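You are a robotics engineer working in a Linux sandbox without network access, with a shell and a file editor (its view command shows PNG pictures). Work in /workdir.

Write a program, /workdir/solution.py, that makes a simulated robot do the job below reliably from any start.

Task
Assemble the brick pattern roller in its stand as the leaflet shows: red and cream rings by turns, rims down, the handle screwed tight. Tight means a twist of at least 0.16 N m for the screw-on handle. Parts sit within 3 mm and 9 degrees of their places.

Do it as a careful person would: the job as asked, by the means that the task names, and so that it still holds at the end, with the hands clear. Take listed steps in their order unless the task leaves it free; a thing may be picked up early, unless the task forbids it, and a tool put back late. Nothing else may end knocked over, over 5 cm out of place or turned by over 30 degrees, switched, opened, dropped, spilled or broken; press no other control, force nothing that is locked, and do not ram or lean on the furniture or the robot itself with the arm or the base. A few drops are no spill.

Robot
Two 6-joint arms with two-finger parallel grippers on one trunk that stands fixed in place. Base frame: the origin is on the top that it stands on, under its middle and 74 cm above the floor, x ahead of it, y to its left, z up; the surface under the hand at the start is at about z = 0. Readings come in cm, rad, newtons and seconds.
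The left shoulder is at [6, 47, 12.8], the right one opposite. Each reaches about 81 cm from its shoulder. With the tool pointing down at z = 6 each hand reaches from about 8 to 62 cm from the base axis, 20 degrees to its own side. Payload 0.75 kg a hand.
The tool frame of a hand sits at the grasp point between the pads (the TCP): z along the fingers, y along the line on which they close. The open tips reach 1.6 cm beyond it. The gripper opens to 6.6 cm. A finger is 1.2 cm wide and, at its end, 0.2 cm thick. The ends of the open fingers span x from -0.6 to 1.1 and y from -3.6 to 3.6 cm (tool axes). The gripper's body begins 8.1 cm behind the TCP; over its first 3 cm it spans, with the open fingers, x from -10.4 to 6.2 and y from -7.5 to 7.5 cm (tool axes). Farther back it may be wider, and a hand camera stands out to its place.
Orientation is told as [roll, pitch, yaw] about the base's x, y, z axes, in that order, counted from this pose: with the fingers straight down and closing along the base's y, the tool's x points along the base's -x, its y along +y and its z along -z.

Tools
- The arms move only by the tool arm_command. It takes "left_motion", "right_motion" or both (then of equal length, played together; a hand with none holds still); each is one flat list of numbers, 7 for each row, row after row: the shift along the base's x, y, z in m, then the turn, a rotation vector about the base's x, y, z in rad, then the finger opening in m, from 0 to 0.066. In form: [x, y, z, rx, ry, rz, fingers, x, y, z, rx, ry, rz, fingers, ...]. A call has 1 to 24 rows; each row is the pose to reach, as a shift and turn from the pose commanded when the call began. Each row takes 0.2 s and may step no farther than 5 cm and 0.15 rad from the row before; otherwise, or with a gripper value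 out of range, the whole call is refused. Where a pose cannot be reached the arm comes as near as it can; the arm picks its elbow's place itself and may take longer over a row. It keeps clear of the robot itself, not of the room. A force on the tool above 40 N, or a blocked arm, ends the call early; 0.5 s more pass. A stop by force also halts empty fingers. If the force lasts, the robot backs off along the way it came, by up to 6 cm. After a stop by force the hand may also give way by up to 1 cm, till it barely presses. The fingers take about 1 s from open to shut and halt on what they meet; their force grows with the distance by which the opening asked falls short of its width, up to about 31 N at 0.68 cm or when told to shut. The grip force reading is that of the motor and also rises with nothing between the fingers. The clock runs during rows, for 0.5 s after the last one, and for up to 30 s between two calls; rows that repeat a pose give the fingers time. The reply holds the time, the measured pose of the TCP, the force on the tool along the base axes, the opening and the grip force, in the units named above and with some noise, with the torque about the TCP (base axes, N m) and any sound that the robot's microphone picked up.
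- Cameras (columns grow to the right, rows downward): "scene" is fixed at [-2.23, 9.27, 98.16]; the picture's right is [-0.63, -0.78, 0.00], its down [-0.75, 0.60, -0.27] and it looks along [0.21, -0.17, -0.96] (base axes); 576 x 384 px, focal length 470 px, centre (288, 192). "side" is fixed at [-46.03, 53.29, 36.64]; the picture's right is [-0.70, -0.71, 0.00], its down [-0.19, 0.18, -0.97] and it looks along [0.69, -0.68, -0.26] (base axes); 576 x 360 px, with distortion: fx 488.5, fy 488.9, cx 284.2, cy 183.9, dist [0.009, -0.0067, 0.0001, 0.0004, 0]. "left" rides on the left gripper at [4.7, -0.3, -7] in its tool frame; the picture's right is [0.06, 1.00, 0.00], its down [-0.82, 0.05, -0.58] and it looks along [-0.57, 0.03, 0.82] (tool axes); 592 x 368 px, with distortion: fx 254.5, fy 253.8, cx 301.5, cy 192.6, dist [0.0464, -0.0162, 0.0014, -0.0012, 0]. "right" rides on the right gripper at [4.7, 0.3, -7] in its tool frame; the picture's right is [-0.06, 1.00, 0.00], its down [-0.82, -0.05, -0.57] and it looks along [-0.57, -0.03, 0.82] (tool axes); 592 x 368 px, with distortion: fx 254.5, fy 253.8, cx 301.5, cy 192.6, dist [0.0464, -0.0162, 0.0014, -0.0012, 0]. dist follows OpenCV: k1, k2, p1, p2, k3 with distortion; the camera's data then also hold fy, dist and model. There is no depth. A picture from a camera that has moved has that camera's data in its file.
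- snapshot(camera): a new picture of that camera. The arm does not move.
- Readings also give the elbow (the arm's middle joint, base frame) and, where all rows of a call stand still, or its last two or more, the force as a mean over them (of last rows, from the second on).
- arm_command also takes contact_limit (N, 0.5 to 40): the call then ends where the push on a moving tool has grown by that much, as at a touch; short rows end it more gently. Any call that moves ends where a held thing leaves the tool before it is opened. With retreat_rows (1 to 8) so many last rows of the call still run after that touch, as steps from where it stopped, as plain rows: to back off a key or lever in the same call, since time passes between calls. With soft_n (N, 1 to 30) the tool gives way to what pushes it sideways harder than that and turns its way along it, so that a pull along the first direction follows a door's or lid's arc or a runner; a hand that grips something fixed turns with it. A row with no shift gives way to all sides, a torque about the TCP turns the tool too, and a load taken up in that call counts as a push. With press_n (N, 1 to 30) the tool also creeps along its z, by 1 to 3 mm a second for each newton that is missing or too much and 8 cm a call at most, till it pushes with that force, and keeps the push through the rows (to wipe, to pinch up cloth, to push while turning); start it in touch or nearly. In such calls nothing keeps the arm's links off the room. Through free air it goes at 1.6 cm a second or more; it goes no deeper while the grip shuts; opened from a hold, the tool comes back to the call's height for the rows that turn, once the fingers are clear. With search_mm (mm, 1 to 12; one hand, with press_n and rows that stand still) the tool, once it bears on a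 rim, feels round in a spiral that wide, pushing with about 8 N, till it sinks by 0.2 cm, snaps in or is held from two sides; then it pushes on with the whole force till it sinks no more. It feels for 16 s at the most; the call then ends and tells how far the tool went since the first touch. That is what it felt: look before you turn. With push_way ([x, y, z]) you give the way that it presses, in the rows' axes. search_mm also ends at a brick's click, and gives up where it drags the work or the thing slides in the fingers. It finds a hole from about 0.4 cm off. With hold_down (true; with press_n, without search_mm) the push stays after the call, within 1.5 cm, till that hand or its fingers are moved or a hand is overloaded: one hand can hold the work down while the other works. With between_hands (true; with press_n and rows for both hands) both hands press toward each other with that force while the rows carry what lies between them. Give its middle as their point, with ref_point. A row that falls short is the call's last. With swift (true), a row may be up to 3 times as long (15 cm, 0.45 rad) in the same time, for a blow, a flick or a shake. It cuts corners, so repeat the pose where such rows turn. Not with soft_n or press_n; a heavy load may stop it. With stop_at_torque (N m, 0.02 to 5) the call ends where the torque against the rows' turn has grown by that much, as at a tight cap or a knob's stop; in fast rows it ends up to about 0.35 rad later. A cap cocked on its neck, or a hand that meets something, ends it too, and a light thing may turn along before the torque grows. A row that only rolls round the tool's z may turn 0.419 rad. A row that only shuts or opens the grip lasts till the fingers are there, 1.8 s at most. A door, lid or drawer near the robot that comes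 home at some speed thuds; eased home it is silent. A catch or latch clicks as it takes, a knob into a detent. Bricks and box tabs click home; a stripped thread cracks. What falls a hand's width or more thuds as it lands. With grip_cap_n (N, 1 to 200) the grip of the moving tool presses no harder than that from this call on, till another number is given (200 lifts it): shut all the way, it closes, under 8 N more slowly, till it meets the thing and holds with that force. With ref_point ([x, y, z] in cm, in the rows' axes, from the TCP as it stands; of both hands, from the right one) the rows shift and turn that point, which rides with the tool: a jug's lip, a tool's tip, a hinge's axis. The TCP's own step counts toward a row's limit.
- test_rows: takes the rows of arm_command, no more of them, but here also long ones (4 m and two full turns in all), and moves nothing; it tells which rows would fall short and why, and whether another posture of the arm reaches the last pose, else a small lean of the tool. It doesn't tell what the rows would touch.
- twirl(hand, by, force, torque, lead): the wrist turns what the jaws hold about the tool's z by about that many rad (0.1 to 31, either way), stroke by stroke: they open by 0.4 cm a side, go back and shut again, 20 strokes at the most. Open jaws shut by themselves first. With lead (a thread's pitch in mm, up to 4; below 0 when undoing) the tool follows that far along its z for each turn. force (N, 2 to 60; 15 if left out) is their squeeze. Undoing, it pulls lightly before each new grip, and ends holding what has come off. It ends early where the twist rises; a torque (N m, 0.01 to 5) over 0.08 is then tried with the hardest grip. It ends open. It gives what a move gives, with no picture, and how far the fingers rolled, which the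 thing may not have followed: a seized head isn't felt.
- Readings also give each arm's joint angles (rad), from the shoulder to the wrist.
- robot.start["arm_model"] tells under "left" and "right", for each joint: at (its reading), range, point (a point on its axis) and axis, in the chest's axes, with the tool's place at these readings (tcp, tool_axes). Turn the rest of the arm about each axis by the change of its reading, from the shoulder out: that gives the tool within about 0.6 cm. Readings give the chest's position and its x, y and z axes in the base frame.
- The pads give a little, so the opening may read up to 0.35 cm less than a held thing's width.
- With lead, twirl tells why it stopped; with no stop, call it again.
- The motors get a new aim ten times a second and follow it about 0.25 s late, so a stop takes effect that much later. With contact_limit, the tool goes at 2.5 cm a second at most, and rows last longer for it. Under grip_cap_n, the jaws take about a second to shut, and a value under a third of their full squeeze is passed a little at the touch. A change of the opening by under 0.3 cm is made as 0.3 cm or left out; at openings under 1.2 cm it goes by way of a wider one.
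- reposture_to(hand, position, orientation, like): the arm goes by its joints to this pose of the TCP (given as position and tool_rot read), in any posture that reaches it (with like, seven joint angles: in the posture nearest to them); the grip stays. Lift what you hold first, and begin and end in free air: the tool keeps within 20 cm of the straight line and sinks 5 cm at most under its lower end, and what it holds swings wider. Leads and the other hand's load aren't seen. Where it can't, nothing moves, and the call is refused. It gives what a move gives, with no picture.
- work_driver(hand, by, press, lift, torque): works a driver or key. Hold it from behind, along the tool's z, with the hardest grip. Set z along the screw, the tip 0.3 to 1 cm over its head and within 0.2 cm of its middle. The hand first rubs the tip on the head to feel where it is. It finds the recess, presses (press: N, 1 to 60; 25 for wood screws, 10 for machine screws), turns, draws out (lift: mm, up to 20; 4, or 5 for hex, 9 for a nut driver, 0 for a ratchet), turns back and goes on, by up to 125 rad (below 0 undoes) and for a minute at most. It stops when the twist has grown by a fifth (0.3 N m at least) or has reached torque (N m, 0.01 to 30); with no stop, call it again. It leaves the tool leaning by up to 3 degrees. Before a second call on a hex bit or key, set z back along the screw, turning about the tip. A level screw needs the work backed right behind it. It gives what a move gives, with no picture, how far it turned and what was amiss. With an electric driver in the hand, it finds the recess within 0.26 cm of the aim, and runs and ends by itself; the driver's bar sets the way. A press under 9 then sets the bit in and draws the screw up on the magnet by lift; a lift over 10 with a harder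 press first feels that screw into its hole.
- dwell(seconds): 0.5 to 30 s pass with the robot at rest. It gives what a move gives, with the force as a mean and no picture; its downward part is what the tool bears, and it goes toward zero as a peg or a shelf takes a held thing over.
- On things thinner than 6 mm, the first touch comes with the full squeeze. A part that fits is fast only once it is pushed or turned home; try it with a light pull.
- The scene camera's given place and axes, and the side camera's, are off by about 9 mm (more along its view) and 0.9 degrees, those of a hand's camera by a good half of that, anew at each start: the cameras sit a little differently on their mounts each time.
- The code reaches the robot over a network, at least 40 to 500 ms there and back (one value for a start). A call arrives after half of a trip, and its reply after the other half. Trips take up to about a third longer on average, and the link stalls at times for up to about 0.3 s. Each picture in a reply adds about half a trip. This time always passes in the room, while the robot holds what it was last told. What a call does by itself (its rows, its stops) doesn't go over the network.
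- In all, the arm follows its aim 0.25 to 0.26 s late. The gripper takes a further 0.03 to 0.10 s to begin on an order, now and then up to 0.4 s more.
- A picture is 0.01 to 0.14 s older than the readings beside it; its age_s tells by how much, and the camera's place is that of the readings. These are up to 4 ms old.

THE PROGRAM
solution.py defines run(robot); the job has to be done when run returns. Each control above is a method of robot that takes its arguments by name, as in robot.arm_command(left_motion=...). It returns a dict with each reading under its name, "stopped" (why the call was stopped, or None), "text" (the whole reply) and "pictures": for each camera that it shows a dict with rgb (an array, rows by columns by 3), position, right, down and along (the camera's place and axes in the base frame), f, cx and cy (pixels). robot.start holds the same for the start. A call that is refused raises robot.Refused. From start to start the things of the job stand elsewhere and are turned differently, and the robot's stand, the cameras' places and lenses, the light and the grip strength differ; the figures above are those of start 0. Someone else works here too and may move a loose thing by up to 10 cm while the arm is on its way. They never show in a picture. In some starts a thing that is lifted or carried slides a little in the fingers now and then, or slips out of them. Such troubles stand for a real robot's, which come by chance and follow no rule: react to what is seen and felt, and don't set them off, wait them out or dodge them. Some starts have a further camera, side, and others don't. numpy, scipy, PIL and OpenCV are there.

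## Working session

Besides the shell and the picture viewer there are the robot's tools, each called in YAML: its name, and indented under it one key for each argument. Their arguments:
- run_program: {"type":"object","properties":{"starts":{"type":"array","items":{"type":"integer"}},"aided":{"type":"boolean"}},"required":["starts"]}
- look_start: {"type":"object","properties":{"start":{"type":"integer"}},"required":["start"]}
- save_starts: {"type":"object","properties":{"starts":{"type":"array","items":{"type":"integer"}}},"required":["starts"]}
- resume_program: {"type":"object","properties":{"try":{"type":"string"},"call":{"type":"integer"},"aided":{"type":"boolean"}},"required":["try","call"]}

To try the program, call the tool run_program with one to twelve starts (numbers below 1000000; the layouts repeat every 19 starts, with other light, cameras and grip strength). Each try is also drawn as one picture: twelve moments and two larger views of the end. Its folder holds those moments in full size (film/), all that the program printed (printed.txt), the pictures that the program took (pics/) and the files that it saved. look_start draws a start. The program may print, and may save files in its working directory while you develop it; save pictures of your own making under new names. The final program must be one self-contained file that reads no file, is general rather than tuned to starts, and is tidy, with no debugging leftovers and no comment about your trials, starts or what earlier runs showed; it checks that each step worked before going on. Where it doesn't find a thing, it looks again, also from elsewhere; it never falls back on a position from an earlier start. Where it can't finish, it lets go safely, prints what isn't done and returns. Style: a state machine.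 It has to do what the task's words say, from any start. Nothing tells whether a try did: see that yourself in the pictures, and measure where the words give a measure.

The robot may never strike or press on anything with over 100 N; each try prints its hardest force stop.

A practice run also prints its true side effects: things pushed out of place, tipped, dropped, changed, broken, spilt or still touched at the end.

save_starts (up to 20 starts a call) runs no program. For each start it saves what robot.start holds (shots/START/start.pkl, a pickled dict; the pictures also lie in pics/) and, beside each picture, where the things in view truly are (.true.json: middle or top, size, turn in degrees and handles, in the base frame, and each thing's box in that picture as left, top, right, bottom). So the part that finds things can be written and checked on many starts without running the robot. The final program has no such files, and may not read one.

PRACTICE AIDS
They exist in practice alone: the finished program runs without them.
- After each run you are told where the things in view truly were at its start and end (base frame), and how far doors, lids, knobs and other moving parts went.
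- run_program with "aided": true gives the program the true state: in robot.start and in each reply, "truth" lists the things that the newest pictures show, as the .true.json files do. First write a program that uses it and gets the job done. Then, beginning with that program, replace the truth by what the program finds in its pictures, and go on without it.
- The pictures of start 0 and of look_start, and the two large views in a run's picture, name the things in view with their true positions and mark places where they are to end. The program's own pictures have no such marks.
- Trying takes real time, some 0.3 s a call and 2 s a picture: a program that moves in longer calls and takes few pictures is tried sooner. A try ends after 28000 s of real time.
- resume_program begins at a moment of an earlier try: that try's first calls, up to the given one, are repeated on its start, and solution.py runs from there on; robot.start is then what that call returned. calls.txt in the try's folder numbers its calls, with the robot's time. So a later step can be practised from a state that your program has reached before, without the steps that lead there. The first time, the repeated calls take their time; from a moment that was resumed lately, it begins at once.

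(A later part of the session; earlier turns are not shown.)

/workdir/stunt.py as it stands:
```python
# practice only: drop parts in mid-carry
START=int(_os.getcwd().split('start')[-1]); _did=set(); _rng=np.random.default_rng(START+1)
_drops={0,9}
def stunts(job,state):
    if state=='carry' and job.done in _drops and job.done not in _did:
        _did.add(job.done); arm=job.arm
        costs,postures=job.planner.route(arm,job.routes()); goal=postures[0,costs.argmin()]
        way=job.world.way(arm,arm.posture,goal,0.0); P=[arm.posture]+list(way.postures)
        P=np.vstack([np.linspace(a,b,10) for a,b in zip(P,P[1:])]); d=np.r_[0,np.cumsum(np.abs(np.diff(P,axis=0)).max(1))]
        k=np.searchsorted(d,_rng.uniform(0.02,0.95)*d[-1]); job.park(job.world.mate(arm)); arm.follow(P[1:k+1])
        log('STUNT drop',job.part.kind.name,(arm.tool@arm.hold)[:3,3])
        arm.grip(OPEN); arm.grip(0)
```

```bash
cd /workdir && mv stunt.py stunt_axle_handle_off.py && rm -f resume.txt patch.py && python build.py final && python lint.py && cat src/head.py && cat src/job.py
```

```text
2006 lines
outline 620 {'_eye'}
attrs never read set()
"""Assembles the brick pattern roller in its stand: axle, end disc, red and cream rings by turns, end disc, handle.

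The arms and their cameras are first calibrated on the boards and the stand, and the loose parts are found by
fitting their edges in the pictures. Each part is then looked at again, taken, measured in the fingers, lined up
over the work by both hands' cameras, lowered, and seen to be in its place before the next one is begun. The
handle is turned stroke by stroke until the wrist feels it tight. The class Job, at the end, is the state machine.

Lengths are in cm and angles in rad; a pose is a 4 x 4 matrix in the base frame unless said otherwise.
"""
from planner import *

STEPS = [AXLE, DISC] + 3 * [RED_RING, CREAM_RING] + [DISC, HANDLE]
PATIENCE = 16         # setbacks allowed for one part,
SAME_HOLD = 6         # and with one hold of it, before it is laid down and taken anew
DEAR = 12             # a plan that costs more is too cramped: the part is first laid down elsewhere
LOOSE = np.array((0.4, 0.4, 0.4, 0.02, 0.02, 0.03))
UNSEEN = np.array((0.35, 0.35, 0.15, 0.03, 0.03, 0.06))    # doubt about the held part's place beside the work (cm, rad),
SEEN = np.array((0.12, 0.12, 0.12, 0.015, 0.015, 0.025))   # before and after a look at them both
OUTLIER = 20          # the chi square beyond which a sight is left out
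SEATED = 0.35         # a part that is seen higher above its seat than this is not on it (cm)
PLAY = list(itertools.product((0, -0.025, 0.025), repeat=2))    # how the axle may lean in its socket (rad)
ROUND_BY = 1.1        # how far round the work the free hand goes for a second view (rad)
THREAD = 0.55         # how high above its seat the handle rests on the stud (cm)
FIRST_TURN = 0.8      # how far it is turned before the hand first lets go (rad)
PULL = 0.45           # how far at least it is then lifted to see that it holds (cm)
TIGHT = 0.30          # twist to reach (N m): the 0.16 asked for, and a margin for the wrist's friction
MOST_TURNS = 9        # the thread has about six
PUSH = 0.35           # how far below the handle the hand aims while it turns it (cm)

# Where a hand looks on its tour: the share of the way from its board to the stand, cm farther ahead,
# and the hand's lean sideways, lean forward, roll and distance.
TOUR = [(0.2, 0, (0, 0, 0, 30)), (0.2, 0, (0.35, -0.2, 0.9, 27)), (-0.4, 16, (0, 0, 0, 30)), (0.0, 14, (0, -0.1, 0, 30)),
        (0.7, 14, (0, 0, 0, 30)), (0.5, 0, (-0.35, 0.1, -0.9, 29)), (0.9, 0, (0, 0.4, 0, 30)), (0.9, 0, (0.3, 0, -0.7, 27)),
        (0.6, 0, (-0.3, -0.2, 0.6, 27))]


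def fuse(sights):
    """The best step from several measured ones with their information, leaving out one that is far from the
    rest. Gives it with its doubt sideways (cm), and whether all agree."""
    options = []
    for left_out in range(-1, len(sights)):
        rest = [sight for k, sight in enumerate(sights) if k != left_out]
        scatter = np.linalg.inv(sum(information for _, information in rest) + 0.01 * np.eye(6))
        best = scatter @ sum((information @ step for step, information in rest), np.zeros(6))
        misfit = sum((step - best) @ information @ (step - best) for step, information in rest)
        options.append((misfit + OUTLIER * (left_out >= 0), best, np.sqrt(np.trace(scatter[:2, :2])), left_out < 0))
    log('  misfits', np.array([option[0] for option in options]))  # DEV
    return min(options, key=lambda option: option[0])[1:]


class Job:
    """The state machine. Each state is a method that returns the name of the next state."""

    def __init__(self, robot):
        self.link = Link(robot)
        self.arms = [Arm(self.link, "left"), Arm(self.link, "right")]
        self.world = World(self.arms)
        self.survey, self.planner = Survey(self.world), Planner(self.world)
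        self.done, self.released, self.threaded, self.twist, self.setbacks = 0, False, False, 0.0, []
        self.arm, self.plan, self.shifting, self.part, self.turn = self.arms[0], None, False, None, 0.0
        self.setbacks_when_taken, self.watched_from = 0, 0.0
        self.roller = self.scene_pose = self.aside = self.stroke_end = self.stroke = None

    @property
    def tight(self):
        return self.twist > TIGHT

    def run(self, state="get_bearings"):
        while state:
            state = stunt(self, state); checkpoint(self, state)  # DEV
            try:
                state = getattr(self, state)()
            except (ArithmeticError, LookupError, ValueError) as error:
                log(_tb.format_exc().replace('\n', ' | '))  # DEV
                retry = "get_bearings" if self.scene_pose is None else "set_down" if self.arm.load else "look_round"
                state = "report" if state == "give_up" else self.trouble("a measurement failed (%s)" % error, retry)

    def trouble(self, what, state):
        """Note a setback, and name the state that deals with it."""
        arm = self.arm
        if arm.load and not arm.holding:
            what = "the %s slipped out of the fingers" % arm.load.kind.name
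            state = "check" if norm((arm.tool @ arm.hold - self.seat()[0])[:2, 3]) < 2 else "look_round"
            self.let_go()
        print("Setback: %s." % what)
        self.setbacks.append(what)
        arm.shunned.append(arm.posture)
        log('TROUBLE', what, '->', state)  # DEV
        return state if len(self.setbacks) <= PATIENCE else "give_up"

    # Looking round

    def park(self, arm):
        return np.abs(arm.posture - PARKED).max() < 0.15 or self.world.travel(arm, PARKED)

    def view(self, arm, target, wish, **options):
        """A list of the view (arm, joint readings, picture) of a point, if the arm gets there. After setbacks it
        looks from a little elsewhere each time."""
        wish = wish + CHANCE.normal(size=4) * (0.15, 0.15, 0.4, 1.5) * (len(self.setbacks) > 1)
        posture = self.world.viewpoint(arm, target, wish, floor=LOOKING_FLOOR)
        arm.opening = OPEN
        if posture is None or not self.world.travel(arm, posture, LOOKING_FLOOR):
            return []
        return [(arm, arm.reading, arm.picture(**options))]

    def tour(self, arm, **options):
        board = min(self.world.all(BOARD), key=lambda t: norm(t.pose[:3, 3] - arm.chain.shoulder))
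        ends = np.array([board.pose[:3, 3], self.world.one(STAND).pose[:3, 3]])
        views = []
        for share, ahead, wish in TOUR:
            views += self.view(arm, (1 - share, share) @ ends + (ahead, 0, 0), wish, **options)
        self.park(arm)
        return views

    def overview(self, finder):
        """Have the finder look at the scene camera's picture, and if that fails, also at pictures from the free
        hands. Gives the scene's picture if it succeeds."""
        for arm in (self.arm, self.world.mate(self.arm)):
            self.park(arm)
        scene = self.link.picture("scene")
        if self.scene_pose is not None:
            scene.pose = self.scene_pose
        if finder([scene]):
            return scene
        pictures = [scene]
        for arm in (arm for arm in self.arms if arm.load is None):
            for share in (0.4, 0.1):
                target = np.array([22, share * arm.chain.shoulder[1], 0])
                pictures += [picture for _, _, picture in self.view(arm, target, (0, 0, 0, 40))]
            self.park(arm)
        return scene if finder(pictures) else None

    def get_bearings(self):
        """Find the furniture and calibrate the arms and the cameras on it."""
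        for arm in self.arms if not self.setbacks else ():
            arm.slide(raised(arm.tool, 4))
            arm.swing(PARKED)
            arm.find_waist_limit()
        scene = self.overview(self.survey.furniture)
        if scene is None:
            return self.trouble("the boards or the stand are not to be seen", "get_bearings")
        views = [view for arm in self.arms for view in self.tour(arm, hide_fingers=False)]
        dump('survey', dict(start=self.link.robot.start))  # DEV
        if not Calibration(self.world).run(views):
            return self.trouble("the hands' cameras showed too little", "get_bearings")
        align(scene, self.world.all(BOARD, STAND), (1, 1, 1, 0.015, 0.015, 0.015))
        self.scene_pose = scene.pose
        return self.take_stock([picture for _, _, picture in views], scene)

    def look_round(self):
        """Find everything anew."""
        before, work = self.world.one(STAND).pose, self.work()[1:]
        scene = self.overview(self.survey.furniture)
        for thing in work:
            thing.pose = self.world.one(STAND).pose @ inv(before) @ thing.pose
        self.world.things += [thing for thing in work if thing not in self.world.things]
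        if scene is None:
            return self.trouble("the boards or the stand are not to be seen", "look_round")
        pictures = [picture for arm in self.arms for _, _, picture in self.tour(arm)]
        for thing in self.world.all(BOARD, STAND):
            pose = best_fit(nearest(pictures, thing) + [scene], thing.shape, thing.pose, np.array(FLAT), tries=4)[0]
            if thing.kind is STAND:
                self.move_work(pose)
            thing.pose = pose
        return self.take_stock(pictures, scene)

    def take_stock(self, pictures, scene):
        """Find the loose parts. For those that the tour didn't show, look where the scene camera suggests."""
        self.survey.leaflet(pictures + [scene])
        self.survey.holder(pictures)
        self.survey.compare(scene)
        missing = self.survey.parts(pictures, STEPS[self.done + self.threaded:], WORK_AREA, 9 if self.setbacks else 3, 0.8)
        for kind in dict.fromkeys(missing):
            for pose in self.survey.guesses([scene], kind, 2 + len(self.setbacks) // 2, WHOLE_TABLE):
                if not self.survey.vacant(Thing(kind, pose)):
                    continue
                arm = min(self.arms, key=lambda arm: norm(pose[:3, 3] - arm.chain.shoulder))
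                self.park(self.world.mate(arm))
                for roll in (-0.5, 0.5):
                    pictures += [picture for _, _, picture in self.view(arm, pose[:3, 3], (0, 0, roll, 26))]
        missing = self.survey.parts(pictures, missing, WHOLE_TABLE, 9, 0.7)
        if not missing:
            self.survey.remember(scene)
        compare(self)  # DEV
        return "check" if self.released and STEPS[self.done] in missing else "choose"

    def find_stand(self):
        """Find the stand anew, with the part still in the hand."""
        def finder(pictures):
            stands = self.survey.plates(pictures, STAND, 1, self.world.all(BOARD))
            for stand in stands:
                self.move_work(stand.pose)
            return bool(stands)

        return "carry" if self.overview(finder) else self.trouble("the stand is not to be seen", "find_stand")

    # The work

    def work(self):
        """The stand and what is mounted on it."""
        return [self.world.one(STAND)] + [self.roller] * bool(self.done) + [self.part] * self.threaded

    def move_work(self, pose):
        """Take note of a new pose of the stand."""
        shift = pose @ inv(self.world.one(STAND).pose)
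        for thing in self.work():
            thing.pose = shift @ thing.pose

    def seat(self):
        """The pose in which the next part is to sit, and how high above it the part is clear of the work."""
        if not self.done:
            return self.world.one(STAND).pose @ frame(SOCKET_FLOOR * UP), SOCKET_TOP - SOCKET_FLOOR
        height = COLLAR_TOP + sum(kind.height for kind in STEPS[1:self.done])
        return self.roller.pose @ frame(height * UP), AXLE.height - height

    def routes(self):
        """The poses [station, route] that the next part may go through: above the work, then seated, and for
        the handle a first turn."""
        (seat, clear), handle = self.seat(), STEPS[self.done] is HANDLE
        turns = np.arange(24) * np.pi / 12 if handle else np.arange(4) * QUARTER
        stations = [(clear + 3, 0), (0, 0)] + [(0, -FIRST_TURN)] * handle
        return np.array([seat @ upright(0, 0, height, turns + turn) for height, turn in stations])

    # Taking a part

    def choose(self):
        """Choose the next part, the hand for it and the hold."""
        if self.threaded:
            return "take_handle"
        kind = STEPS[self.done]
        parts = self.world.all(kind)
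        plans = [self.planner.transfer(part, HOLDS[kind], self.routes()) for part in parts]
        self.released, self.shifting = False, not any(plan.cost < (np.inf if self.setbacks else DEAR) for plan in plans)
        if self.shifting:
            plans = [self.planner.transfer(part, SHIFTING_HOLDS[kind]) for part in parts]
        if not any(np.isfinite(plan.cost) for plan in plans):
            return self.trouble("no %s is within sight and reach" % kind.name, "look_round")
        self.plan = min(plans, key=lambda plan: plan.cost)
        return "pick"

    def reach(self, plan):
        """Bring the open fingers round a part, looking at it twice on the way, and shut them. None if that
        worked, else the state to go on in."""
        arm, part = plan.arm, plan.part
        log('plan', part.kind.name, '%.1f' % plan.cost, arm.side, 'lean', round(np.degrees(np.arccos(-plan.hold[2, 2]))), part.pose[:3, 3], plan.posture)  # DEV
        self.arm, self.part, arm.grasp, arm.opening = arm, part, plan.grasp, plan.grasp.opening
        mate = self.world.mate(arm)
        if not ((mate.load or self.park(mate)) and self.world.travel(arm, plan.posture)):
            return self.trouble("the way to the %s is blocked" % part.kind.name, "look_round")
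        for back in (2.5, 0):
            before, picture = part.pose, arm.picture()
            merit = self.survey.confirm(picture, part)
            log('look', part.kind.name, '%.2f %.2f' % (merit, part.support), step_between(before, part.pose))  # DEV
            show('pick', picture, (part.shape, part.pose, self.world.screens(part))); compare(self, [part])  # DEV
            lost = merit < (0.7 if mate.load else 0.9)    # held out by the other hand, it is in its own shade
            if lost or abs(step_between(before, part.pose)[5]) > 0.25:
                arm.back_off(2.5 - back)
                return self.trouble("the %s is not as it was seen" % part.kind.name, "look_round" if lost else "choose")
            goal = part.pose @ inv(plan.hold) @ frame(-back * UP)
            if not arm.settle(goal, 0.3, goal @ frame(-UP)):
                arm.shunned += 4 * [arm.posture]
                arm.back_off(APPROACH - back)
                return self.trouble("the fingers did not get round the " + part.kind.name, "choose")
        log('at grasp', step_between(part.pose @ inv(plan.hold), arm.tool))  # DEV
        arm.grip(0)
        log('gripped', arm.width)  # DEV
        if not plan.grasp.fits(arm.width, plan.hold):
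            arm.grip(plan.grasp.opening)
            arm.back_off(APPROACH)
< truncated lines 273-398 >
...2f' % support, step_between(stand.pose, pose))  # DEV
        self.shown = [(whole, pose, [screen])]  # DEV
        if self.done:
            pose, _, information = fit([picture], self.roller.shape, pose @ inv(stand.pose) @ self.roller.pose,
                                       (0.1, 0.1, 0.1, 0.015, 0.015, 0.03), [(stand.shape, pose), screen])
        return pose, support, information

    def sight(self, picture):
        """A list of the step from where the held part should be beside the work to where it is, with its
        information, if a picture shows both."""
        work, part = self.work()[-1], self.part
        pose, support, information = self.find_work(picture)
        expected = pose @ inv(work.pose) @ part.pose
        held, borne, own = seek([picture], part.shape, expected, LOOSE, [(work.shape, pose)])
        lever, ray = adjoint(inv(expected) @ pose), np.r_[(inv(expected) @ picture.pose)[:3, 3], 0, 0, 0]
        scatter = (np.linalg.inv(own) + lever @ np.linalg.inv(information) @ lever.T + np.outer(ray, ray) * 0.02 ** 2
                   + np.diag(np.repeat((0.05, 0.012), 3) ** 2))
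        log('  sight %.2f %.2f' % (support, borne), step_between(expected, held), np.sqrt(np.diag(scatter)))  # DEV
        show('sight', picture, *self.shown, (part.shape, held, [(work.shape, pose)]))  # DEV
        return [(step_between(expected, held), np.linalg.inv(scatter))] if support > 0.45 and borne > 0.35 else []

    def sight_work(self, expectation, own):
        """Place the work anew from what is expected, the holding hand's own picture and one from the free hand;
        where that leaves doubt, or after setbacks, it also looks from another side. False if they don't show the work."""
        arm, part = self.arm, self.part
        sights = [expectation] + self.sight(own) + self.sight(self.side_picture())
        step, doubt, agreed = fuse(sights)
        if doubt > 0.14 or not agreed or len(self.setbacks) > 1:
            self.watch([arm.posture, arm.chain.posture(self.tool_at(0), arm.posture)], ROUND_BY - self.watched_from)
            sights += self.sight(self.side_picture())
            step, doubt, _ = fuse(sights)
        if len(sights) < 2 or doubt > 1 or not arm.holding:
            return False
        self.move_work(frame(-part.pose[:3, :3] @ step[:3]) @ self.world.one(STAND).pose)
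        arm.hold = arm.hold @ frame(rotation=rot(step[3:]))
        log('fused', step, '%.2f' % doubt, 'offset', self.offset()); compare(self, [part, self.work()[-1]])  # DEV
        return True

    def tool_at(self, height, aside=(0, 0, 0)):
        return frame(aside) @ self.seat()[0] @ upright(0, 0, height, self.turn) @ inv(self.arm.hold)

    def offset(self):
        """Where the held part is from its seat, in the seat's axes."""
        return step_between(self.seat()[0] @ upright(0, 0, 0, self.turn), self.arm.tool @ self.arm.hold)

    def insert(self):
        """Line the part up over the work by sight.

        At a touch the hand gives way forward, so it aims a little short; after setbacks also a little off at random.
        """
        arm, name, clear = self.arm, self.part.kind.name, self.seat()[1]
        short = 0.015 * (arm.hold[:3, 2] @ arm.hold[:3, 3]) * arm.tool[:3, 2]
        self.aside = (short + CHANCE.normal(size=3) * 0.1 * (len(self.setbacks) > 1)) * (1, 1, 0)
        for gap, spread in ((1.4, UNSEEN), (0.8, SEEN)):
            before, own = arm.hold, self.look_at_load()
            if own is None:
                return self.trouble("the %s is not to be seen in the fingers" % name, "set_down")
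            if not self.sight_work((step_between(arm.hold, before), np.diag(1 / spread ** 2)), own):
                return self.trouble("the work is not to be seen below the " + name, "find_stand")
            if not arm.settle(self.tool_at(clear + gap, self.aside), 0.1):
                return self.trouble("the %s met something above the work" % name, "carry")
        return "start_thread" if self.part.kind is HANDLE else "lower"

    def lift_off(self, what):
        """Lift the part clear of the work for another try."""
        self.arm.slide(raised(self.arm.tool, self.seat()[1] + 3 - self.offset()[2]), free=False)
        return self.trouble("the %s %s" % (self.part.kind.name, what), "carry")

    def lower(self):
        """Lower the part step by step while it follows. The axle is let go only once it is seen in its socket."""
        arm, clear, push = self.arm, self.seat()[1], 0.0
        heights = np.r_[clear - np.array([0.3, 0.8, 1.4, 2.0]), np.arange(clear - 3, 0.5, -1.5), 0]
        for height in np.unique(heights.clip(0))[::-1]:
            arm.slide(self.tool_at(height - push, self.aside * (height > clear - 1)), free=False)
            reached = self.offset()[2]
            push = np.clip(push + 0.7 * (reached - height), -0.4, 0.4)
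            log('  lower %.1f' % height, self.offset(), self.link.readings[arm.side + '_wrist_force'])  # DEV
            if not arm.holding or reached > max(height + 0.55, clear - 1.6):
                return self.lift_off("did not go on")
            if reached > height + 0.6:
                break
        if self.part.kind is AXLE:
            offset = self.look_for_mounted(clear - 1.5)
            if offset is None or offset[2, 3] > clear - 1.5:
                return self.lift_off("is not to be seen in its socket")
        self.let_go()
        return "check"

    def find_mounted(self):
        """Look from the side for the part on the work. Gives its pose in the seat's frame, if it is there."""
        part, (seat, clear), picture = self.part, self.seat(), self.side_picture()
        work, part.pose = self.work()[bool(self.done)], seat @ upright(0, 0, 0, self.turn)
        pose, seen, _ = self.find_work(picture)
        picture.pose, screens, found = work.pose @ inv(pose) @ picture.pose, [(work.shape, work.pose)], []
        for height, lean in itertools.product(np.arange(0, clear + 0.3, 0.2), PLAY if part.kind is AXLE else [(0, 0)]):
            guess = seat @ upright(0, 0, height, self.turn)
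            pose, support, _ = fit([picture], part.shape, guess, (0.04, 0.04, 0.15, 0.025, 0.025, 0.1), screens,
                                   (4, 3, 2, 2), guess @ frame(rotation=rot((*lean, 0))))
            merit = part.kind.merit(support, [picture], pose, screens)
            found.append((merit - 0.05 * ((inv(seat) @ pose)[2, 3] > SEATED), pose))
        merit, part.pose = max(found, key=lambda item: item[0])
        _last[0] = picture  # DEV
        log('check', part.kind.name, '%.2f %.2f %.2f' % (seen, merit, found[0][0]), (inv(seat) @ part.pose)[:3, 3], 'tilt %.1f' % np.degrees(tilt_of(inv(seat) @ part.pose)))  # DEV
        show('check', picture, (work.shape, work.pose, [(part.shape, part.pose)]), (part.shape, part.pose, screens)); compare(self, [part, work])  # DEV
        return inv(seat) @ part.pose if seen > 0.35 and merit > 0.8 else None

    def look_for_mounted(self, height):
        """Like find_mounted, but unless the part is seen below a height over its seat, also from another side."""
        for round_by in (self.watched_from, ROUND_BY - self.watched_from):
            self.watch([self.arm.posture], round_by)
            offset = self.find_mounted()
            if offset is not None and offset[2, 3] < height:
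                break
        return offset

    def check(self):
        """See whether the part that was let go is in its place."""
        part, seat, self.released = self.part, self.seat()[0], True
        offset = self.look_for_mounted(SEATED + THREAD * (part.kind is HANDLE and not self.tight))
        if offset is None:
            return self.trouble("the %s is not to be seen on the work" % part.kind.name, "look_round")
        self.released = False
        self.world.things = [thing for thing in self.world.things if thing is not part] + [part]
        if part.kind is HANDLE:
            self.threaded = True
            return "take_handle" if not self.tight else "finish" if offset[2, 3] < SEATED else "give_up"
        if offset[2, 3] > SEATED:
            self.plan, self.shifting = self.planner.transfer(part, HOLDS[part.kind], self.routes()), False
            remedy = "pick" if np.isfinite(self.plan.cost) else "check"
            return self.trouble("the %s is stuck on its way" % part.kind.name, remedy)
        part.pose = seat
        if self.done:
            self.roller.shape = self.roller.shape.joined(part.shape, (inv(self.roller.pose) @ seat)[2, 3])
            self.world.things.remove(part)
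        else:
            self.roller = part
        self.done, self.setbacks = self.done + 1, []
        null_merit(self)  # DEV
        for arm in self.arms:
            arm.shunned.clear()
        return "choose"

    # Screwing the handle on

    def arc(self, end, start, stop, push):
        """Postures that turn the held handle between two angles, counted from a pose of it."""
        postures = [self.arm.posture]
        for turn in np.linspace(start, stop, int(abs(stop - start) / 0.095) + 2)[1:]:
            postures.append(self.arm.chain.posture(end @ upright(0, 0, -push, turn) @ inv(self.arm.hold), postures[-1]))
        return postures[1:]

    def start_thread(self):
        """Set the handle on the stud and give it a first turn. It is let go only if it holds in a light pull."""
        arm, (seat, clear) = self.arm, self.seat()
        for height in (clear + 0.2, THREAD - PUSH - 0.15):
            arm.slide(self.tool_at(height, self.aside), free=False)
            log('  lower %.1f' % height, self.offset(), self.link.readings[arm.side + '_wrist_force'])  # DEV
        if norm(self.offset()[:2]) > 0.5:
            return self.lift_off("missed the stud")
        resting = seat @ upright(0, 0, THREAD, self.turn)
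        if not (arm.follow(self.arc(resting, 0, -FIRST_TURN, PUSH + 0.15), free=False) and self.pull()):
            arm.follow(self.arc(resting, self.offset()[5], 0.2, 0), free=False)
            return self.lift_off("did not take the thread")
        self.turn -= FIRST_TURN
        log('  turned', self.offset(), self.link.readings[arm.side + '_wrist_force']); self.side_picture(); compare(self, [self.part, self.roller])  # DEV
        self.let_go()
        return "check"

    def pull(self):
        """Whether the roller is seen to come along when the handle is lifted a little."""
        arm, start, before = self.arm, self.arm.tool, self.find_work(self.side_picture())[0]
        for height in (0.7, 1.0, 1.3):
            if arm.tool[2, 3] - start[2, 3] < PULL:
                arm.slide(raised(start, height), free=False)
        picture, lift = self.side_picture(), arm.tool[2, 3] - start[2, 3]
        fits = [fit([picture], self.roller.shape, raised(before, height), (0.1, 0.1, 0.08, 0.02, 0.02, 0.03),
                    reaches=(3, 2, 2)) for height in np.linspace(0, lift, 5)]
        rise = max(fits, key=lambda found: found[1])[0][2, 3] - before[2, 3]
        log('  pull %.2f %.2f' % (lift, rise), np.array([f[1] for f in fits]), self.link.readings[arm.side + '_wrist_force']); compare(self, [self.part, self.roller])  # DEV
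        arm.slide(raised(start, -0.1), free=False)
        return rise > 0.4 * lift > 0

    def take_handle(self):
        """Take the handle anew, with the hand and the hold that turn it best."""
        handle = self.part
        plan, end, self.stroke = self.planner.strokes(handle)
        if not np.isfinite(plan.cost):
            return self.trouble("neither hand can turn the handle", "look_round")
        handle.pose = upright(*handle.pose[:3, 3], end + self.stroke - (end + self.stroke - yaw_of(handle.pose)) % QUARTER)
        first = plan.arm.chain.posture(handle.pose @ inv(plan.hold) @ frame(-APPROACH * UP), plan.posture)
        failure = self.reach(plan._replace(posture=first))
        if failure:
            return failure
        middle = handle.kind.height / 2 * UP
        self.arm.hold, self.stroke_end = plan.hold, upright(*(carry(handle.pose, [middle])[0] - middle), end)
        return "screw"

    def angle(self):
        """How much of a stroke is left."""
        return self.stroke / 2 + wrap(yaw_of(inv(self.stroke_end) @ self.arm.tool @ self.arm.hold) - self.stroke / 2)

    def screw(self):
        """Turn the handle stroke by stroke, and in small steps once the twist rises, till it is tight."""
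        arm, angle, turned, small_steps, idle = self.arm, self.angle(), 0.0, 0, [0.0]
        while turned < 2 * np.pi * MOST_TURNS and small_steps < 20 and not self.tight:
            if angle < 0.03:
                arm.grip(arm.grasp.opening)
                arm.follow(self.arc(self.stroke_end, angle, self.stroke - 0.1, 0))
                arm.settle(self.stroke_end @ upright(0, 0, 0, self.stroke) @ inv(arm.hold), 0.35)
                arm.grip(0)
                angle = self.stroke
                if not arm.grasp.fits(arm.width, arm.hold):
                    break
            goal = max(0, angle - (0.05 if small_steps else QUARTER / 6))
            limit = {} if small_steps else {"stop_at_torque": 0.16}
            free = arm.follow(self.arc(self.stroke_end, angle, goal, PUSH), free=False, **limit)
            goal = goal if free else self.angle()
            turned, angle, twist = turned + angle - goal, goal, arm.twist / arm.hold[2, 2]
            self.twist = twist - np.median(idle)
            small_steps = (small_steps + 1) * (not free or self.twist > 0.1)
            idle += [twist] * (not small_steps)
            log('stroke %.2f turns %.2f' % (angle, turned / 2 / np.pi), free, 'twist %.3f rise %.3f' % (twist, self.twist), step_between(self.stroke_end @ upright(0, 0, 0, angle), arm.tool @ arm.hold), arm.width, self.link.readings[arm.side + '_wrist_force']); truths(self)  # DEV
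        self.let_go()
        self.turn = yaw_of(inv(self.seat()[0]) @ self.stroke_end) + angle
        return "check" if self.tight else self.trouble("the handle did not come tight", "check")

    # Ending

    def finish(self):
        for arm in (self.arm, self.world.mate(self.arm)):
            self.park(arm)
        print("The roller is assembled, and its handle is tightened to %.2f N m." % self.twist)

    def give_up(self):
        """Lay down what is held, on a free place or else where it was taken, and draw back."""
        arm = self.arm
        if arm.load and not self.lay_aside() and self.world.travel(arm, self.plan.posture):
            arm.back_off(-APPROACH)
        if not arm.opening:
            self.let_go()
        for arm in (arm, self.world.mate(arm)):
            self.park(arm)
        return "report"

    def report(self):
        left = ", ".join(kind.name for kind in STEPS[self.done + self.threaded:]) or "nothing"
        reason = self.setbacks[-1] if self.setbacks else "the handle is not seated"
        print("Stopped: %s. Still to be put on: %s. The handle is not screwed home." % (reason, left))


def run(robot):
    Job(robot).run()
```

```bash
cd /workdir && cat src/survey.py
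```

```text
from world import *

WORK_AREA = (-7, 58, -46, 46)
WHOLE_TABLE = (-12, 66, -62, 62)
LOOKING_FLOOR = 16.5
FLAT = (1.0, 1.0, 0.3, 0.02, 0.02, 0.15)


class Calibration:
    """Finds the arms' joint offsets and camera mounts from pictures of the fingers, the boards and the stand."""

    def __init__(self, world):
        self.arms, self.marks, self.sightings = world.arms, world.all(BOARD, STAND), []
        self.mounts, self.places = [arm.mount for arm in self.arms], np.array([t.pose for t in self.marks])
        arm_spread = [0.03, 0.015, 0.015, 0.07, 0.04, 0.07, 0.5, 0.5, 0.7, 0.012, 0.012, 0.012]
        self.spread = np.array(2 * arm_spread + len(self.marks) * [3, 3, 0.08, 0.002, 0.002, 0.1])
        self.values = np.zeros(len(self.spread))

    def run(self, views):
        """Calibrate from views (arm, joint readings, picture), whose pictures get their true poses. False if
        they show too little."""
        for arm in self.arms:
            if not self.find_fingers(arm, [picture for owner, _, picture in views if owner is arm]):
                return False
        self.solve()
        for view in views:
            self.sight(*view, roughly=True)
            self.solve()
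        for _ in range(2):
            del self.sightings[len(self.arms):]
            seen = [self.sight(*view) for view in views]
            self.solve()
        for arm, reading, picture in views:
            picture.pose = arm.chain.tool(reading + arm.offsets) @ arm.mount
        log('calibration', seen, np.round(self.errors, 1), self.values)  # DEV
        return all(sum(count for count, view in zip(seen, views) if view[0] is arm) >= 6 for arm in self.arms)

    def note(self, arm, reading, mark, seen, information, play):
        """Keep the pose of a mark (-1: the fingers) as the camera saw it; play is the camera's own (cm, rad)."""
        to_mark = adjoint(inv(seen))
        scatter = np.linalg.inv(information) + to_mark @ np.diag(np.repeat(play, 3) ** 2) @ to_mark.T
        self.sightings.append((self.arms.index(arm), reading, mark, seen, np.linalg.cholesky(np.linalg.inv(scatter)).T))

    def find_fingers(self, arm, pictures):
        """The fingers are what stays dark in all of a camera's pictures."""
        if len(pictures) < 4:
            return False
        light = np.median([picture.tone.mean(2) for picture in pictures], 0)
        grey = 255 * ramp(light / np.median(light[:len(light) // 3]), 0.55, 0.85)
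        silhouette, fingers = Picture(dict(pictures[0].data, rgb=np.dstack(3 * [grey]))), Fingers(arm.width)
        for picture in pictures + [silhouette]:
            picture.pose = arm.mount
        found = []
        for _ in range(4):
            guess = fingers.pattern.polish([silhouette], np.eye(4), (0.6, 0.6, 0.9, 0.003, 0.003, 0.003),
                                           (0.5, 0.4, 0.3, 0.2, 0.15, 0.12), 600)[0]
            found.append(fit([silhouette], fingers, guess, (0.3, 0.3, 0.3, 0.02, 0.02, 0.02)))
        tool, support, information = fit(pictures, fingers, max(found, key=lambda item: item[1])[0],
                                         (0.5, 0.5, 0.5, 0.05, 0.05, 0.05), reaches=(3, 2, 2))
        log('fingers', arm.side, [round(f[1], 2) for f in found], round(support, 2), tool[:3, 3])  # DEV
        self.note(arm, arm.reading, -1, inv(arm.mount) @ tool, information, (0.01, 0.002))
        for picture in pictures:
            for hull in fingers.hulls():
                picture.block(carry(tool, hull), 3)
        return support > 0.55

    def sight(self, arm, reading, picture, roughly=False):
        """Note the marks that a picture shows, and tell how many they are."""
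        picture.pose, before = arm.chain.tool(reading + arm.offsets) @ arm.mount, len(self.sightings)
        spread = np.repeat((0.4, 0.012), 3)
        if roughly:
            align(picture, self.marks, (1.2, 1.2, 1.0, 0.05, 0.05, 0.06))
        for index, mark in enumerate(self.marks):
            pose, support, information = fit([picture], mark.shape, mark.pose, spread, reaches=(8, 6, 4, 3, 2, 2))
            if support > 0.45:
                gained = information - np.diag(0.98 / spread ** 2)
                self.note(arm, reading, index, inv(picture.pose) @ pose, gained, (0.1, 0.003))
        return len(self.sightings) - before

    def solve(self):
        sides, readings, marks, seen, weights = (np.array(column) for column in zip(*self.sightings))

        def misfits(values):
            tools, mounts = np.zeros_like(seen), np.zeros_like(seen)
            for k, arm in enumerate(self.arms):
                own = values[12 * k:12 * k + 12]
                tools[sides == k] = arm.chain.tool(readings[sides == k] + own[:6])
                mounts[sides == k] = nudge(self.mounts[k], own[6:])
            poses = np.where((marks < 0)[:, None, None], tools, nudge(self.places, values[24:].reshape(-1, 6))[marks])
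            errors = (weights @ step_between(seen, inv(tools @ mounts) @ poses)[..., None])[..., 0]
            size = (errors ** 2).sum(1, keepdims=True) / 16 + 1e-9
            return np.r_[(errors * np.sqrt(np.log1p(size) / size)).ravel(), values / self.spread]

        result = least_squares(misfits, self.values, x_scale=self.spread, ftol=1e-4, max_nfev=30)
        self.values = result.x
        self.errors = norm(result.fun[:-len(self.values)].reshape(-1, 6))  # DEV
        for k, arm in enumerate(self.arms):
            own = self.values[12 * k:12 * k + 12]
            arm.offsets, arm.mount = own[:6], nudge(self.mounts[k], own[6:])
        for mark, pose in zip(self.marks, nudge(self.places, self.values[24:].reshape(-1, 6))):
            mark.pose = pose


def align(picture, marks, spread):
    """Correct a picture's pose so that the marks lie where it shows them."""
    pattern = Pattern(*[mark.kind.pattern.placed(inv(picture.pose) @ mark.pose) for mark in marks])
    tries = [pattern.polish([picture], picture.pose, spread, (2.5, 2, 1.5, 1.1, 0.8, 0.6, 0.4, 0.3), 500) for _ in range(2)]
    moved = max(tries, key=lambda found: found[1])[0]
    picture.pose = picture.pose @ inv(moved) @ picture.pose


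def lying(heading, tilt=QUARTER + 0.09, height=1.75):
    """The pose of the axle or the handle when it lies or leans, with the middle of its wood over the origin."""
    return frame(height * UP, about_z(heading) @ about_y(tilt)) @ frame(-2.5 * UP)


def resting(kind):
    """The ways in which a loose part may be at rest over the origin, each as a list of poses."""
    ways = [[np.eye(4)]]
    if kind not in WASHERS:
        ways.append([lying(heading, height=1.75 if kind is AXLE else 1.35) for heading in np.arange(32) * np.pi / 16])
    if kind is AXLE:
        ways.append([lying(heading, tilt, 2.5) for tilt in (0.55, 0.7, 0.85, 1.0) for heading in np.arange(-3, 4) * 0.15])
    return ways


def propped(stand):
    """The poses in which the axle may be left on the stand's socket: across it or leaning on it, and wedged in its mouth."""
    heading, tilt, aside, along = combinations(np.arange(32) * np.pi / 16, np.linspace(1.0, 2.2, 7), range(-2, 3), range(2, 13))
    above = upright(0, 0, SOCKET_TOP + 0.9 + 2.1 * np.abs(np.cos(tilt)), heading)
    across = above @ frame(np.outer(aside, (0, 0.8, 0)), about_y(tilt)) @ frame(-np.outer(along, UP))
    heading, tilt = combinations(np.arange(16) * np.pi / 8, (0, 0.1, 0.2, 0.3))
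    wedged = frame(np.tile((SOCKET_TOP - 0.6) * UP, (len(tilt), 1)), about_z(heading) @ about_y(tilt))
    return stand.pose @ across, stand.pose @ wedged


def nearest(pictures, thing, count=4):
    """The few pictures that show a thing best; none in which it is far off or mostly hidden."""
    points = carry(thing.pose, thing.shape.points[::5])
    shown = [p.free[p.index(p.project(carry(inv(p.pose), points)))].mean() / apart(p.pose, thing.pose) for p in pictures]
    return [pictures[k] for k in np.argsort(shown)[::-1][:count] if shown[k] > 0.018]


def rim_up(picture, ring):
    """Whether a near picture shows a ring with its rim on top."""
    spread = np.repeat((0.3, 0.05), 3)
    usual, turned = (best_fit([picture], shape, ring.pose, spread)[1] for shape in (ring.kind.shape, RIM_UP))
    log('rim', ring.kind.name, np.array([usual, turned]))  # DEV
    return turned > usual


class Survey:
    """Finds the things in pictures."""

    def __init__(self, world):
        self.world, self.reference, self.unchanged = world, None, None

    def remember(self, scene):
        """Keep the first picture of the scene in which all parts were known, with them struck out."""
        if self.reference is None:
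            self.reference = scene
            for thing in self.world.all(AXLE, HANDLE, *WASHERS):
                scene.block(carry(thing.pose, thing.shape.points), 6)

    def compare(self, scene):
        """Note where a new picture of the scene is as the one kept."""
        if self.reference is not None:
            change = cv2.dilate(cv2.blur(norm(scene.tone - self.reference.tone), (3, 3)), np.ones((7, 7)))
            self.unchanged = (self.reference.free > 0) & (change < 0.1)

    def unlikely(self, kind, poses):
        """Whether poses of a kind are off the boards, at places where no part was before and nothing has changed.
        At first only the axle may lie anywhere."""
        middles = carry(poses, [(0, 0, min(2.7, kind.height))])[:, 0]
        off = np.min([t.shape.distance(carry(inv(t.pose), middles * (1, 1, 0))) for t in self.world.all(BOARD)], 0) > 3
        if self.unchanged is None:
            return off & (kind is not AXLE)
        return off & self.unchanged[self.reference.index(self.reference.project(carry(inv(self.reference.pose), middles)))]

    def search(self, pictures, kind, poses, gap, count, spread, weights=1.0):
        """The likeliest poses of a kind among many, refined, as (merit, pose), best first."""
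        found = []
        for pose in peaks(poses, weights * kind.pattern.score(pictures, poses, gap), count, max(2.5, 0.5 * kind.radius)):
            pose, score = kind.pattern.polish(pictures, pose, spread, gap * np.array([1, 0.7, 0.5, 0.4]), 150)
            found.append((score, pose))
        return sorted(found, key=lambda item: -item[0])

    def plates(self, pictures, kind, count, taken=()):
        """Up to count boards or stands that the pictures show, apart from some things already taken."""
        step, yaws = (2.0, np.arange(18) * 0.175) if kind is BOARD else (1.5, np.arange(6) * 0.262)
        poses, found, things = places(WORK_AREA, step, [0], yaws), [], []
        for score, pose in self.search(pictures, kind, poses, 0.8 * step, 5, (1, 1, 0, 0, 0, 0.1)):
            pose, support, _ = fit(pictures, kind.shape, pose, (1, 1, 0.01, 0.001, 0.001, 0.1))
            found.append((score + support, pose))
        log(kind.name, [(round(m, 2), p[:2, 3]) for m, p in found])  # DEV
        for merit, pose in sorted(found, key=lambda item: -item[0]):
            if merit > 0.6 and all(apart(pose, t.pose) > 12 for t in things + list(taken)):
                things.append(Thing(kind, pose))
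        return things[:count]

    def furniture(self, pictures):
        """Start the world anew with both boards, the stand and the leaflet. False if one is missing."""
        boards = self.plates(pictures, BOARD, 2)
        things = boards + self.plates(pictures, STAND, 1, boards)
        if len(things) < 3:
            return False
        self.world.things = things + self.world.all(LEAFLET)
        return self.leaflet(pictures)

    def leaflet(self, pictures):
        beyond = max(t.pose[0, 3] for t in self.world.all(BOARD)) + 8
        poses = places((beyond, beyond + 30, -35, 35), 1.0, [0], np.arange(-5, 6) * 0.05) @ LEAFLET_ON_TABLE
        found = []
        for score, pose in self.search(pictures, LEAFLET, poses, 1.1, 4, (0.7, 0.5, 0.3, 0.01, 0.02, 0.01)):
            pose, support, _ = fit(pictures, LEAFLET.shape, pose, (1, 0.5, 0.5, 0.02, 0.03, 0.02))
            found.append((score + support + LEAFLET.pattern.score(pictures, pose[None], 3.0)[0], pose))
        log('leaflet', [(round(m, 2), p[:3, 3]) for m, p in found])  # DEV
        if found:
            self.world.things = [t for t in self.world.things if t.kind is not LEAFLET]
            self.world.things.append(Thing(LEAFLET, max(found, key=lambda item: item[0])[1]))
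        return bool(found)

    def holder(self, pictures):
        """Find the block that is fixed on one of the boards."""
        poses = [board.pose @ upright(0, 0, 0, turn) @ HOLDER_ON_BOARD
                 for board in self.world.all(BOARD) for turn in (0, np.pi)]
        fits = [fit(pictures, HOLDER.shape, pose, (0.2, 0.2, 0.1, 0.005, 0.005, 0.02)) for pose in poses]
        log('holder', [round(f[1], 2) for f in fits])  # DEV
        self.world.things = [t for t in self.world.things if t.kind is not HOLDER]
        self.world.things.append(Thing(HOLDER, max(fits, key=lambda found: found[1])[0]))

    def coloured(self, pictures, kind, poses):
        """Those of the poses at which the pictures mostly have the colours of a kind, and no known thing is. A
        lying handle also has to show its ferrule."""
        marks = [((1.5, 0, kind.height) if kind in WASHERS else (0, 0, 3.0), int(kind.pattern.rows[0, 8]))]
        for point, colour in marks + [((0, 0, 0.5), STEEL)] * int(kind is HANDLE and tilt_of(poses[0]) > 1):
            inner, vote = carry(poses, [point])[:, 0], 0
            for picture in pictures:
                at = picture.index(picture.project(carry(inv(picture.pose), inner)))
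                vote = vote + picture.free[at] * (picture.suits(at, colour) - 0.35)
            poses = poses[vote > 0]
        middles = carry(poses, [(0, 0, kind.height / 2 + 0.3)])[:, 0]
        return poses[self.world.distance(middles, tuple(self.world.all(BOARD))) > 0]

    def refine(self, pictures, thing, spread, tries=8):
        """Fit a part, whatever its turn about its axis. Gives how well the pictures bear it out (0 to 2)."""
        others = self.world.screens(thing)
        pose = best_fit(pictures, thing.shape, thing.pose, np.r_[spread, 0.3], others, tries)[0]
        turned = [fit(pictures, thing.shape, pose @ upright(0, 0, 0, turn), (0.1, 0.1, 0.1, 0.02, 0.02, 0.2),
                      others, (3, 2, 2)) for turn in np.arange(-3, 3) * QUARTER / 6]
        pose = max(turned, key=lambda found: found[1])[0]
        turn = upright(0, 0, 0, yaw_of(inv(thing.pose) @ pose))
        doubt = np.r_[np.full(3, max(spread[:3])), spread[3:], 0.5]
        thing.pose, support, _ = fit(pictures, thing.shape, thing.pose @ turn, doubt, others, (3, 2, 2), pose)
        thing.support = support  # DEV
        return thing.kind.merit(support, pictures, thing.pose, others)

    def confirm(self, picture, thing):
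        """Fit a part in a near picture, where it is thought to be or else round there. Gives the merit."""
        guess, found = thing.pose, []
        for spread, tries in (((0.3, 0.3, 0.3, 0.04, 0.04), 8), ((0.7, 0.7, 0.5, 0.08, 0.08), 36)):
            thing.pose = guess
            found.append((self.refine([picture], thing, spread, tries), thing.pose))
            if found[-1][0] > 1.25:
                break
        merit, thing.pose = max(found, key=lambda item: item[0])
        return merit

    def guesses(self, pictures, kind, count, region):
        """Rough poses in which the pictures may show parts of a kind."""
        spots = places(region, 0.8, [0], [0])
        spots[:, 2, 3] = self.world.ground(spots[:, :3, 3])
        poses = [holder.pose @ frame(HOLDER_FLOOR * UP) for holder in self.world.all(HOLDER) if kind is AXLE]
        ways = [np.vstack([self.coloured(pictures, kind, spots @ pose) for pose in way]) for way in resting(kind)]
        if kind is AXLE and region == WHOLE_TABLE:
            ways += [self.coloured(pictures, kind, way) for way in propped(self.world.one(STAND))]
        for way in ways:
            weights = 1 - 0.6 * self.unlikely(kind, way)
            poses += [pose for _, pose in self.search(pictures, kind, way, 0.7, count, (0.4, 0.4, 0.4, 0.08, 0.08, 0), weights)]
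        return poses

    def candidates(self, pictures, kind, count, region):
        """Likely parts of a kind, each with its merit. That is less for one that isn't upright, seems to hang in
        the air or to be sunk in, shows in one picture only, or is in an unlikely place."""
        spread, tries = {AXLE: ((0.5, 0.5, 1.0), 14), HANDLE: ((0.9, 0.9, 1.0), 28)}.get(kind, ((0.3, 0.3, 0.3), 6))
        poses = self.guesses(pictures, kind, count, region)
        poses += [pose @ frame(kind.height * UP, DOWNWARD) for pose in poses if kind is HANDLE and tilt_of(pose) > 1]
        for thing in (Thing(kind, pose) for pose in poses):
            best = nearest(pictures, thing)
            if best:
                merit = self.refine(best, thing, spread + (0.12, 0.12), tries)
                points = carry(thing.pose, thing.shape.points)
                ground, stand = self.world.ground(points), self.world.one(STAND)
                gap = abs(min((points[:, 2] - ground).min(), stand.shape.distance(carry(inv(stand.pose), points)).min()))
                thing.pose = raised(thing.pose, max(0, ground.min() - points[:, 2].min()))
                thing.raw = merit, gap, len(best)  # DEV
                doubt = 0.2 * ramp(tilt_of(thing.pose), 0.1, 0.3) + 0.3 * ramp(gap, 0.4, 1.2) + 0.15 * (len(best) == 1)
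                yield merit - doubt - 0.3 * self.unlikely(kind, thing.pose[None])[0], thing

    def vacant(self, thing):
        """Whether no known part is where a thing is, and it is neither in the leaflet nor behind it."""
        core = carry(thing.pose, np.outer(np.linspace(0.2, 0.8, 5) * thing.kind.height, UP))
        leaflet = self.world.one(LEAFLET)
        local = carry(inv(leaflet.pose), core)
        if leaflet.shape.distance(local).min() < 0.1 or leaflet.shape.hides(local, np.array([0, 0, 100])).all():
            return False
        return all(t.shape.distance(carry(inv(t.pose), core)).min() > 0.3 for t in self.world.all(AXLE, HANDLE, *WASHERS))

    def parts(self, pictures, kinds, region, spare, least):
        """Add to the world the parts of the listed kinds that the pictures show with some least merit, trying
        some spare candidates of each. Gives the missing kinds."""
        found = [item for kind in dict.fromkeys(kinds)
                 for item in self.candidates(pictures, kind, kinds.count(kind) + spare, region)]
        self.found = found  # DEV
        missing = list(kinds)
        for merit, thing in sorted(found, key=lambda item: -item[0] - 0.2 * (item[1].kind is AXLE)):
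            ok = 0  # DEV
            if thing.kind in missing and merit > least and self.vacant(thing):
                missing.remove(thing.kind)
                self.world.things.append(thing)
                ok = 1  # DEV
            if merit > 0.7: log('  part', '*' * ok, thing.kind.name, '%.2f %.2f' % (merit, thing.support), np.round(thing.pose[:3, 3], 1), round(np.degrees(tilt_of(thing.pose))))  # DEV
        return missing
```

```bash
cd /workdir && cp solution.py final_058.py && grep -n "DEV\|log(\|open(\|stunt\|pickle" solution.py | head; sed -n 1,25p solution.py
```

```text
275:        red, green, blue = np.moveaxis(np.log(cv2.GaussianBlur(rgb, (0, 0), 0.9) + 6), 2, 0)
"""Assembles the brick pattern roller in its stand: axle, end disc, red and cream rings by turns, end disc, handle.

The arms and their cameras are first calibrated on the boards and the stand, and the loose parts are found by
fitting their edges in the pictures. Each part is then looked at again, taken, measured in the fingers, lined up
over the work by both hands' cameras, lowered, and seen to be in its place before the next one is begun. The
handle is turned stroke by stroke until the wrist feels it tight. The class Job, at the end, is the state machine.

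Lengths are in cm and angles in rad; a pose is a 4 x 4 matrix in the base frame unless said otherwise.
"""
import itertools
import re
from collections import namedtuple

import cv2
import numpy as np
from scipy.optimize import least_squares
from scipy.spatial.transform import Rotation

UP = np.array([0.0, 0.0, 1.0])
DOWNWARD = np.diag([-1.0, 1.0, -1.0])
QUARTER = np.pi / 2


def rot(vector):
    """Rotation matrix of a rotation vector (or a stack of them)."""
```

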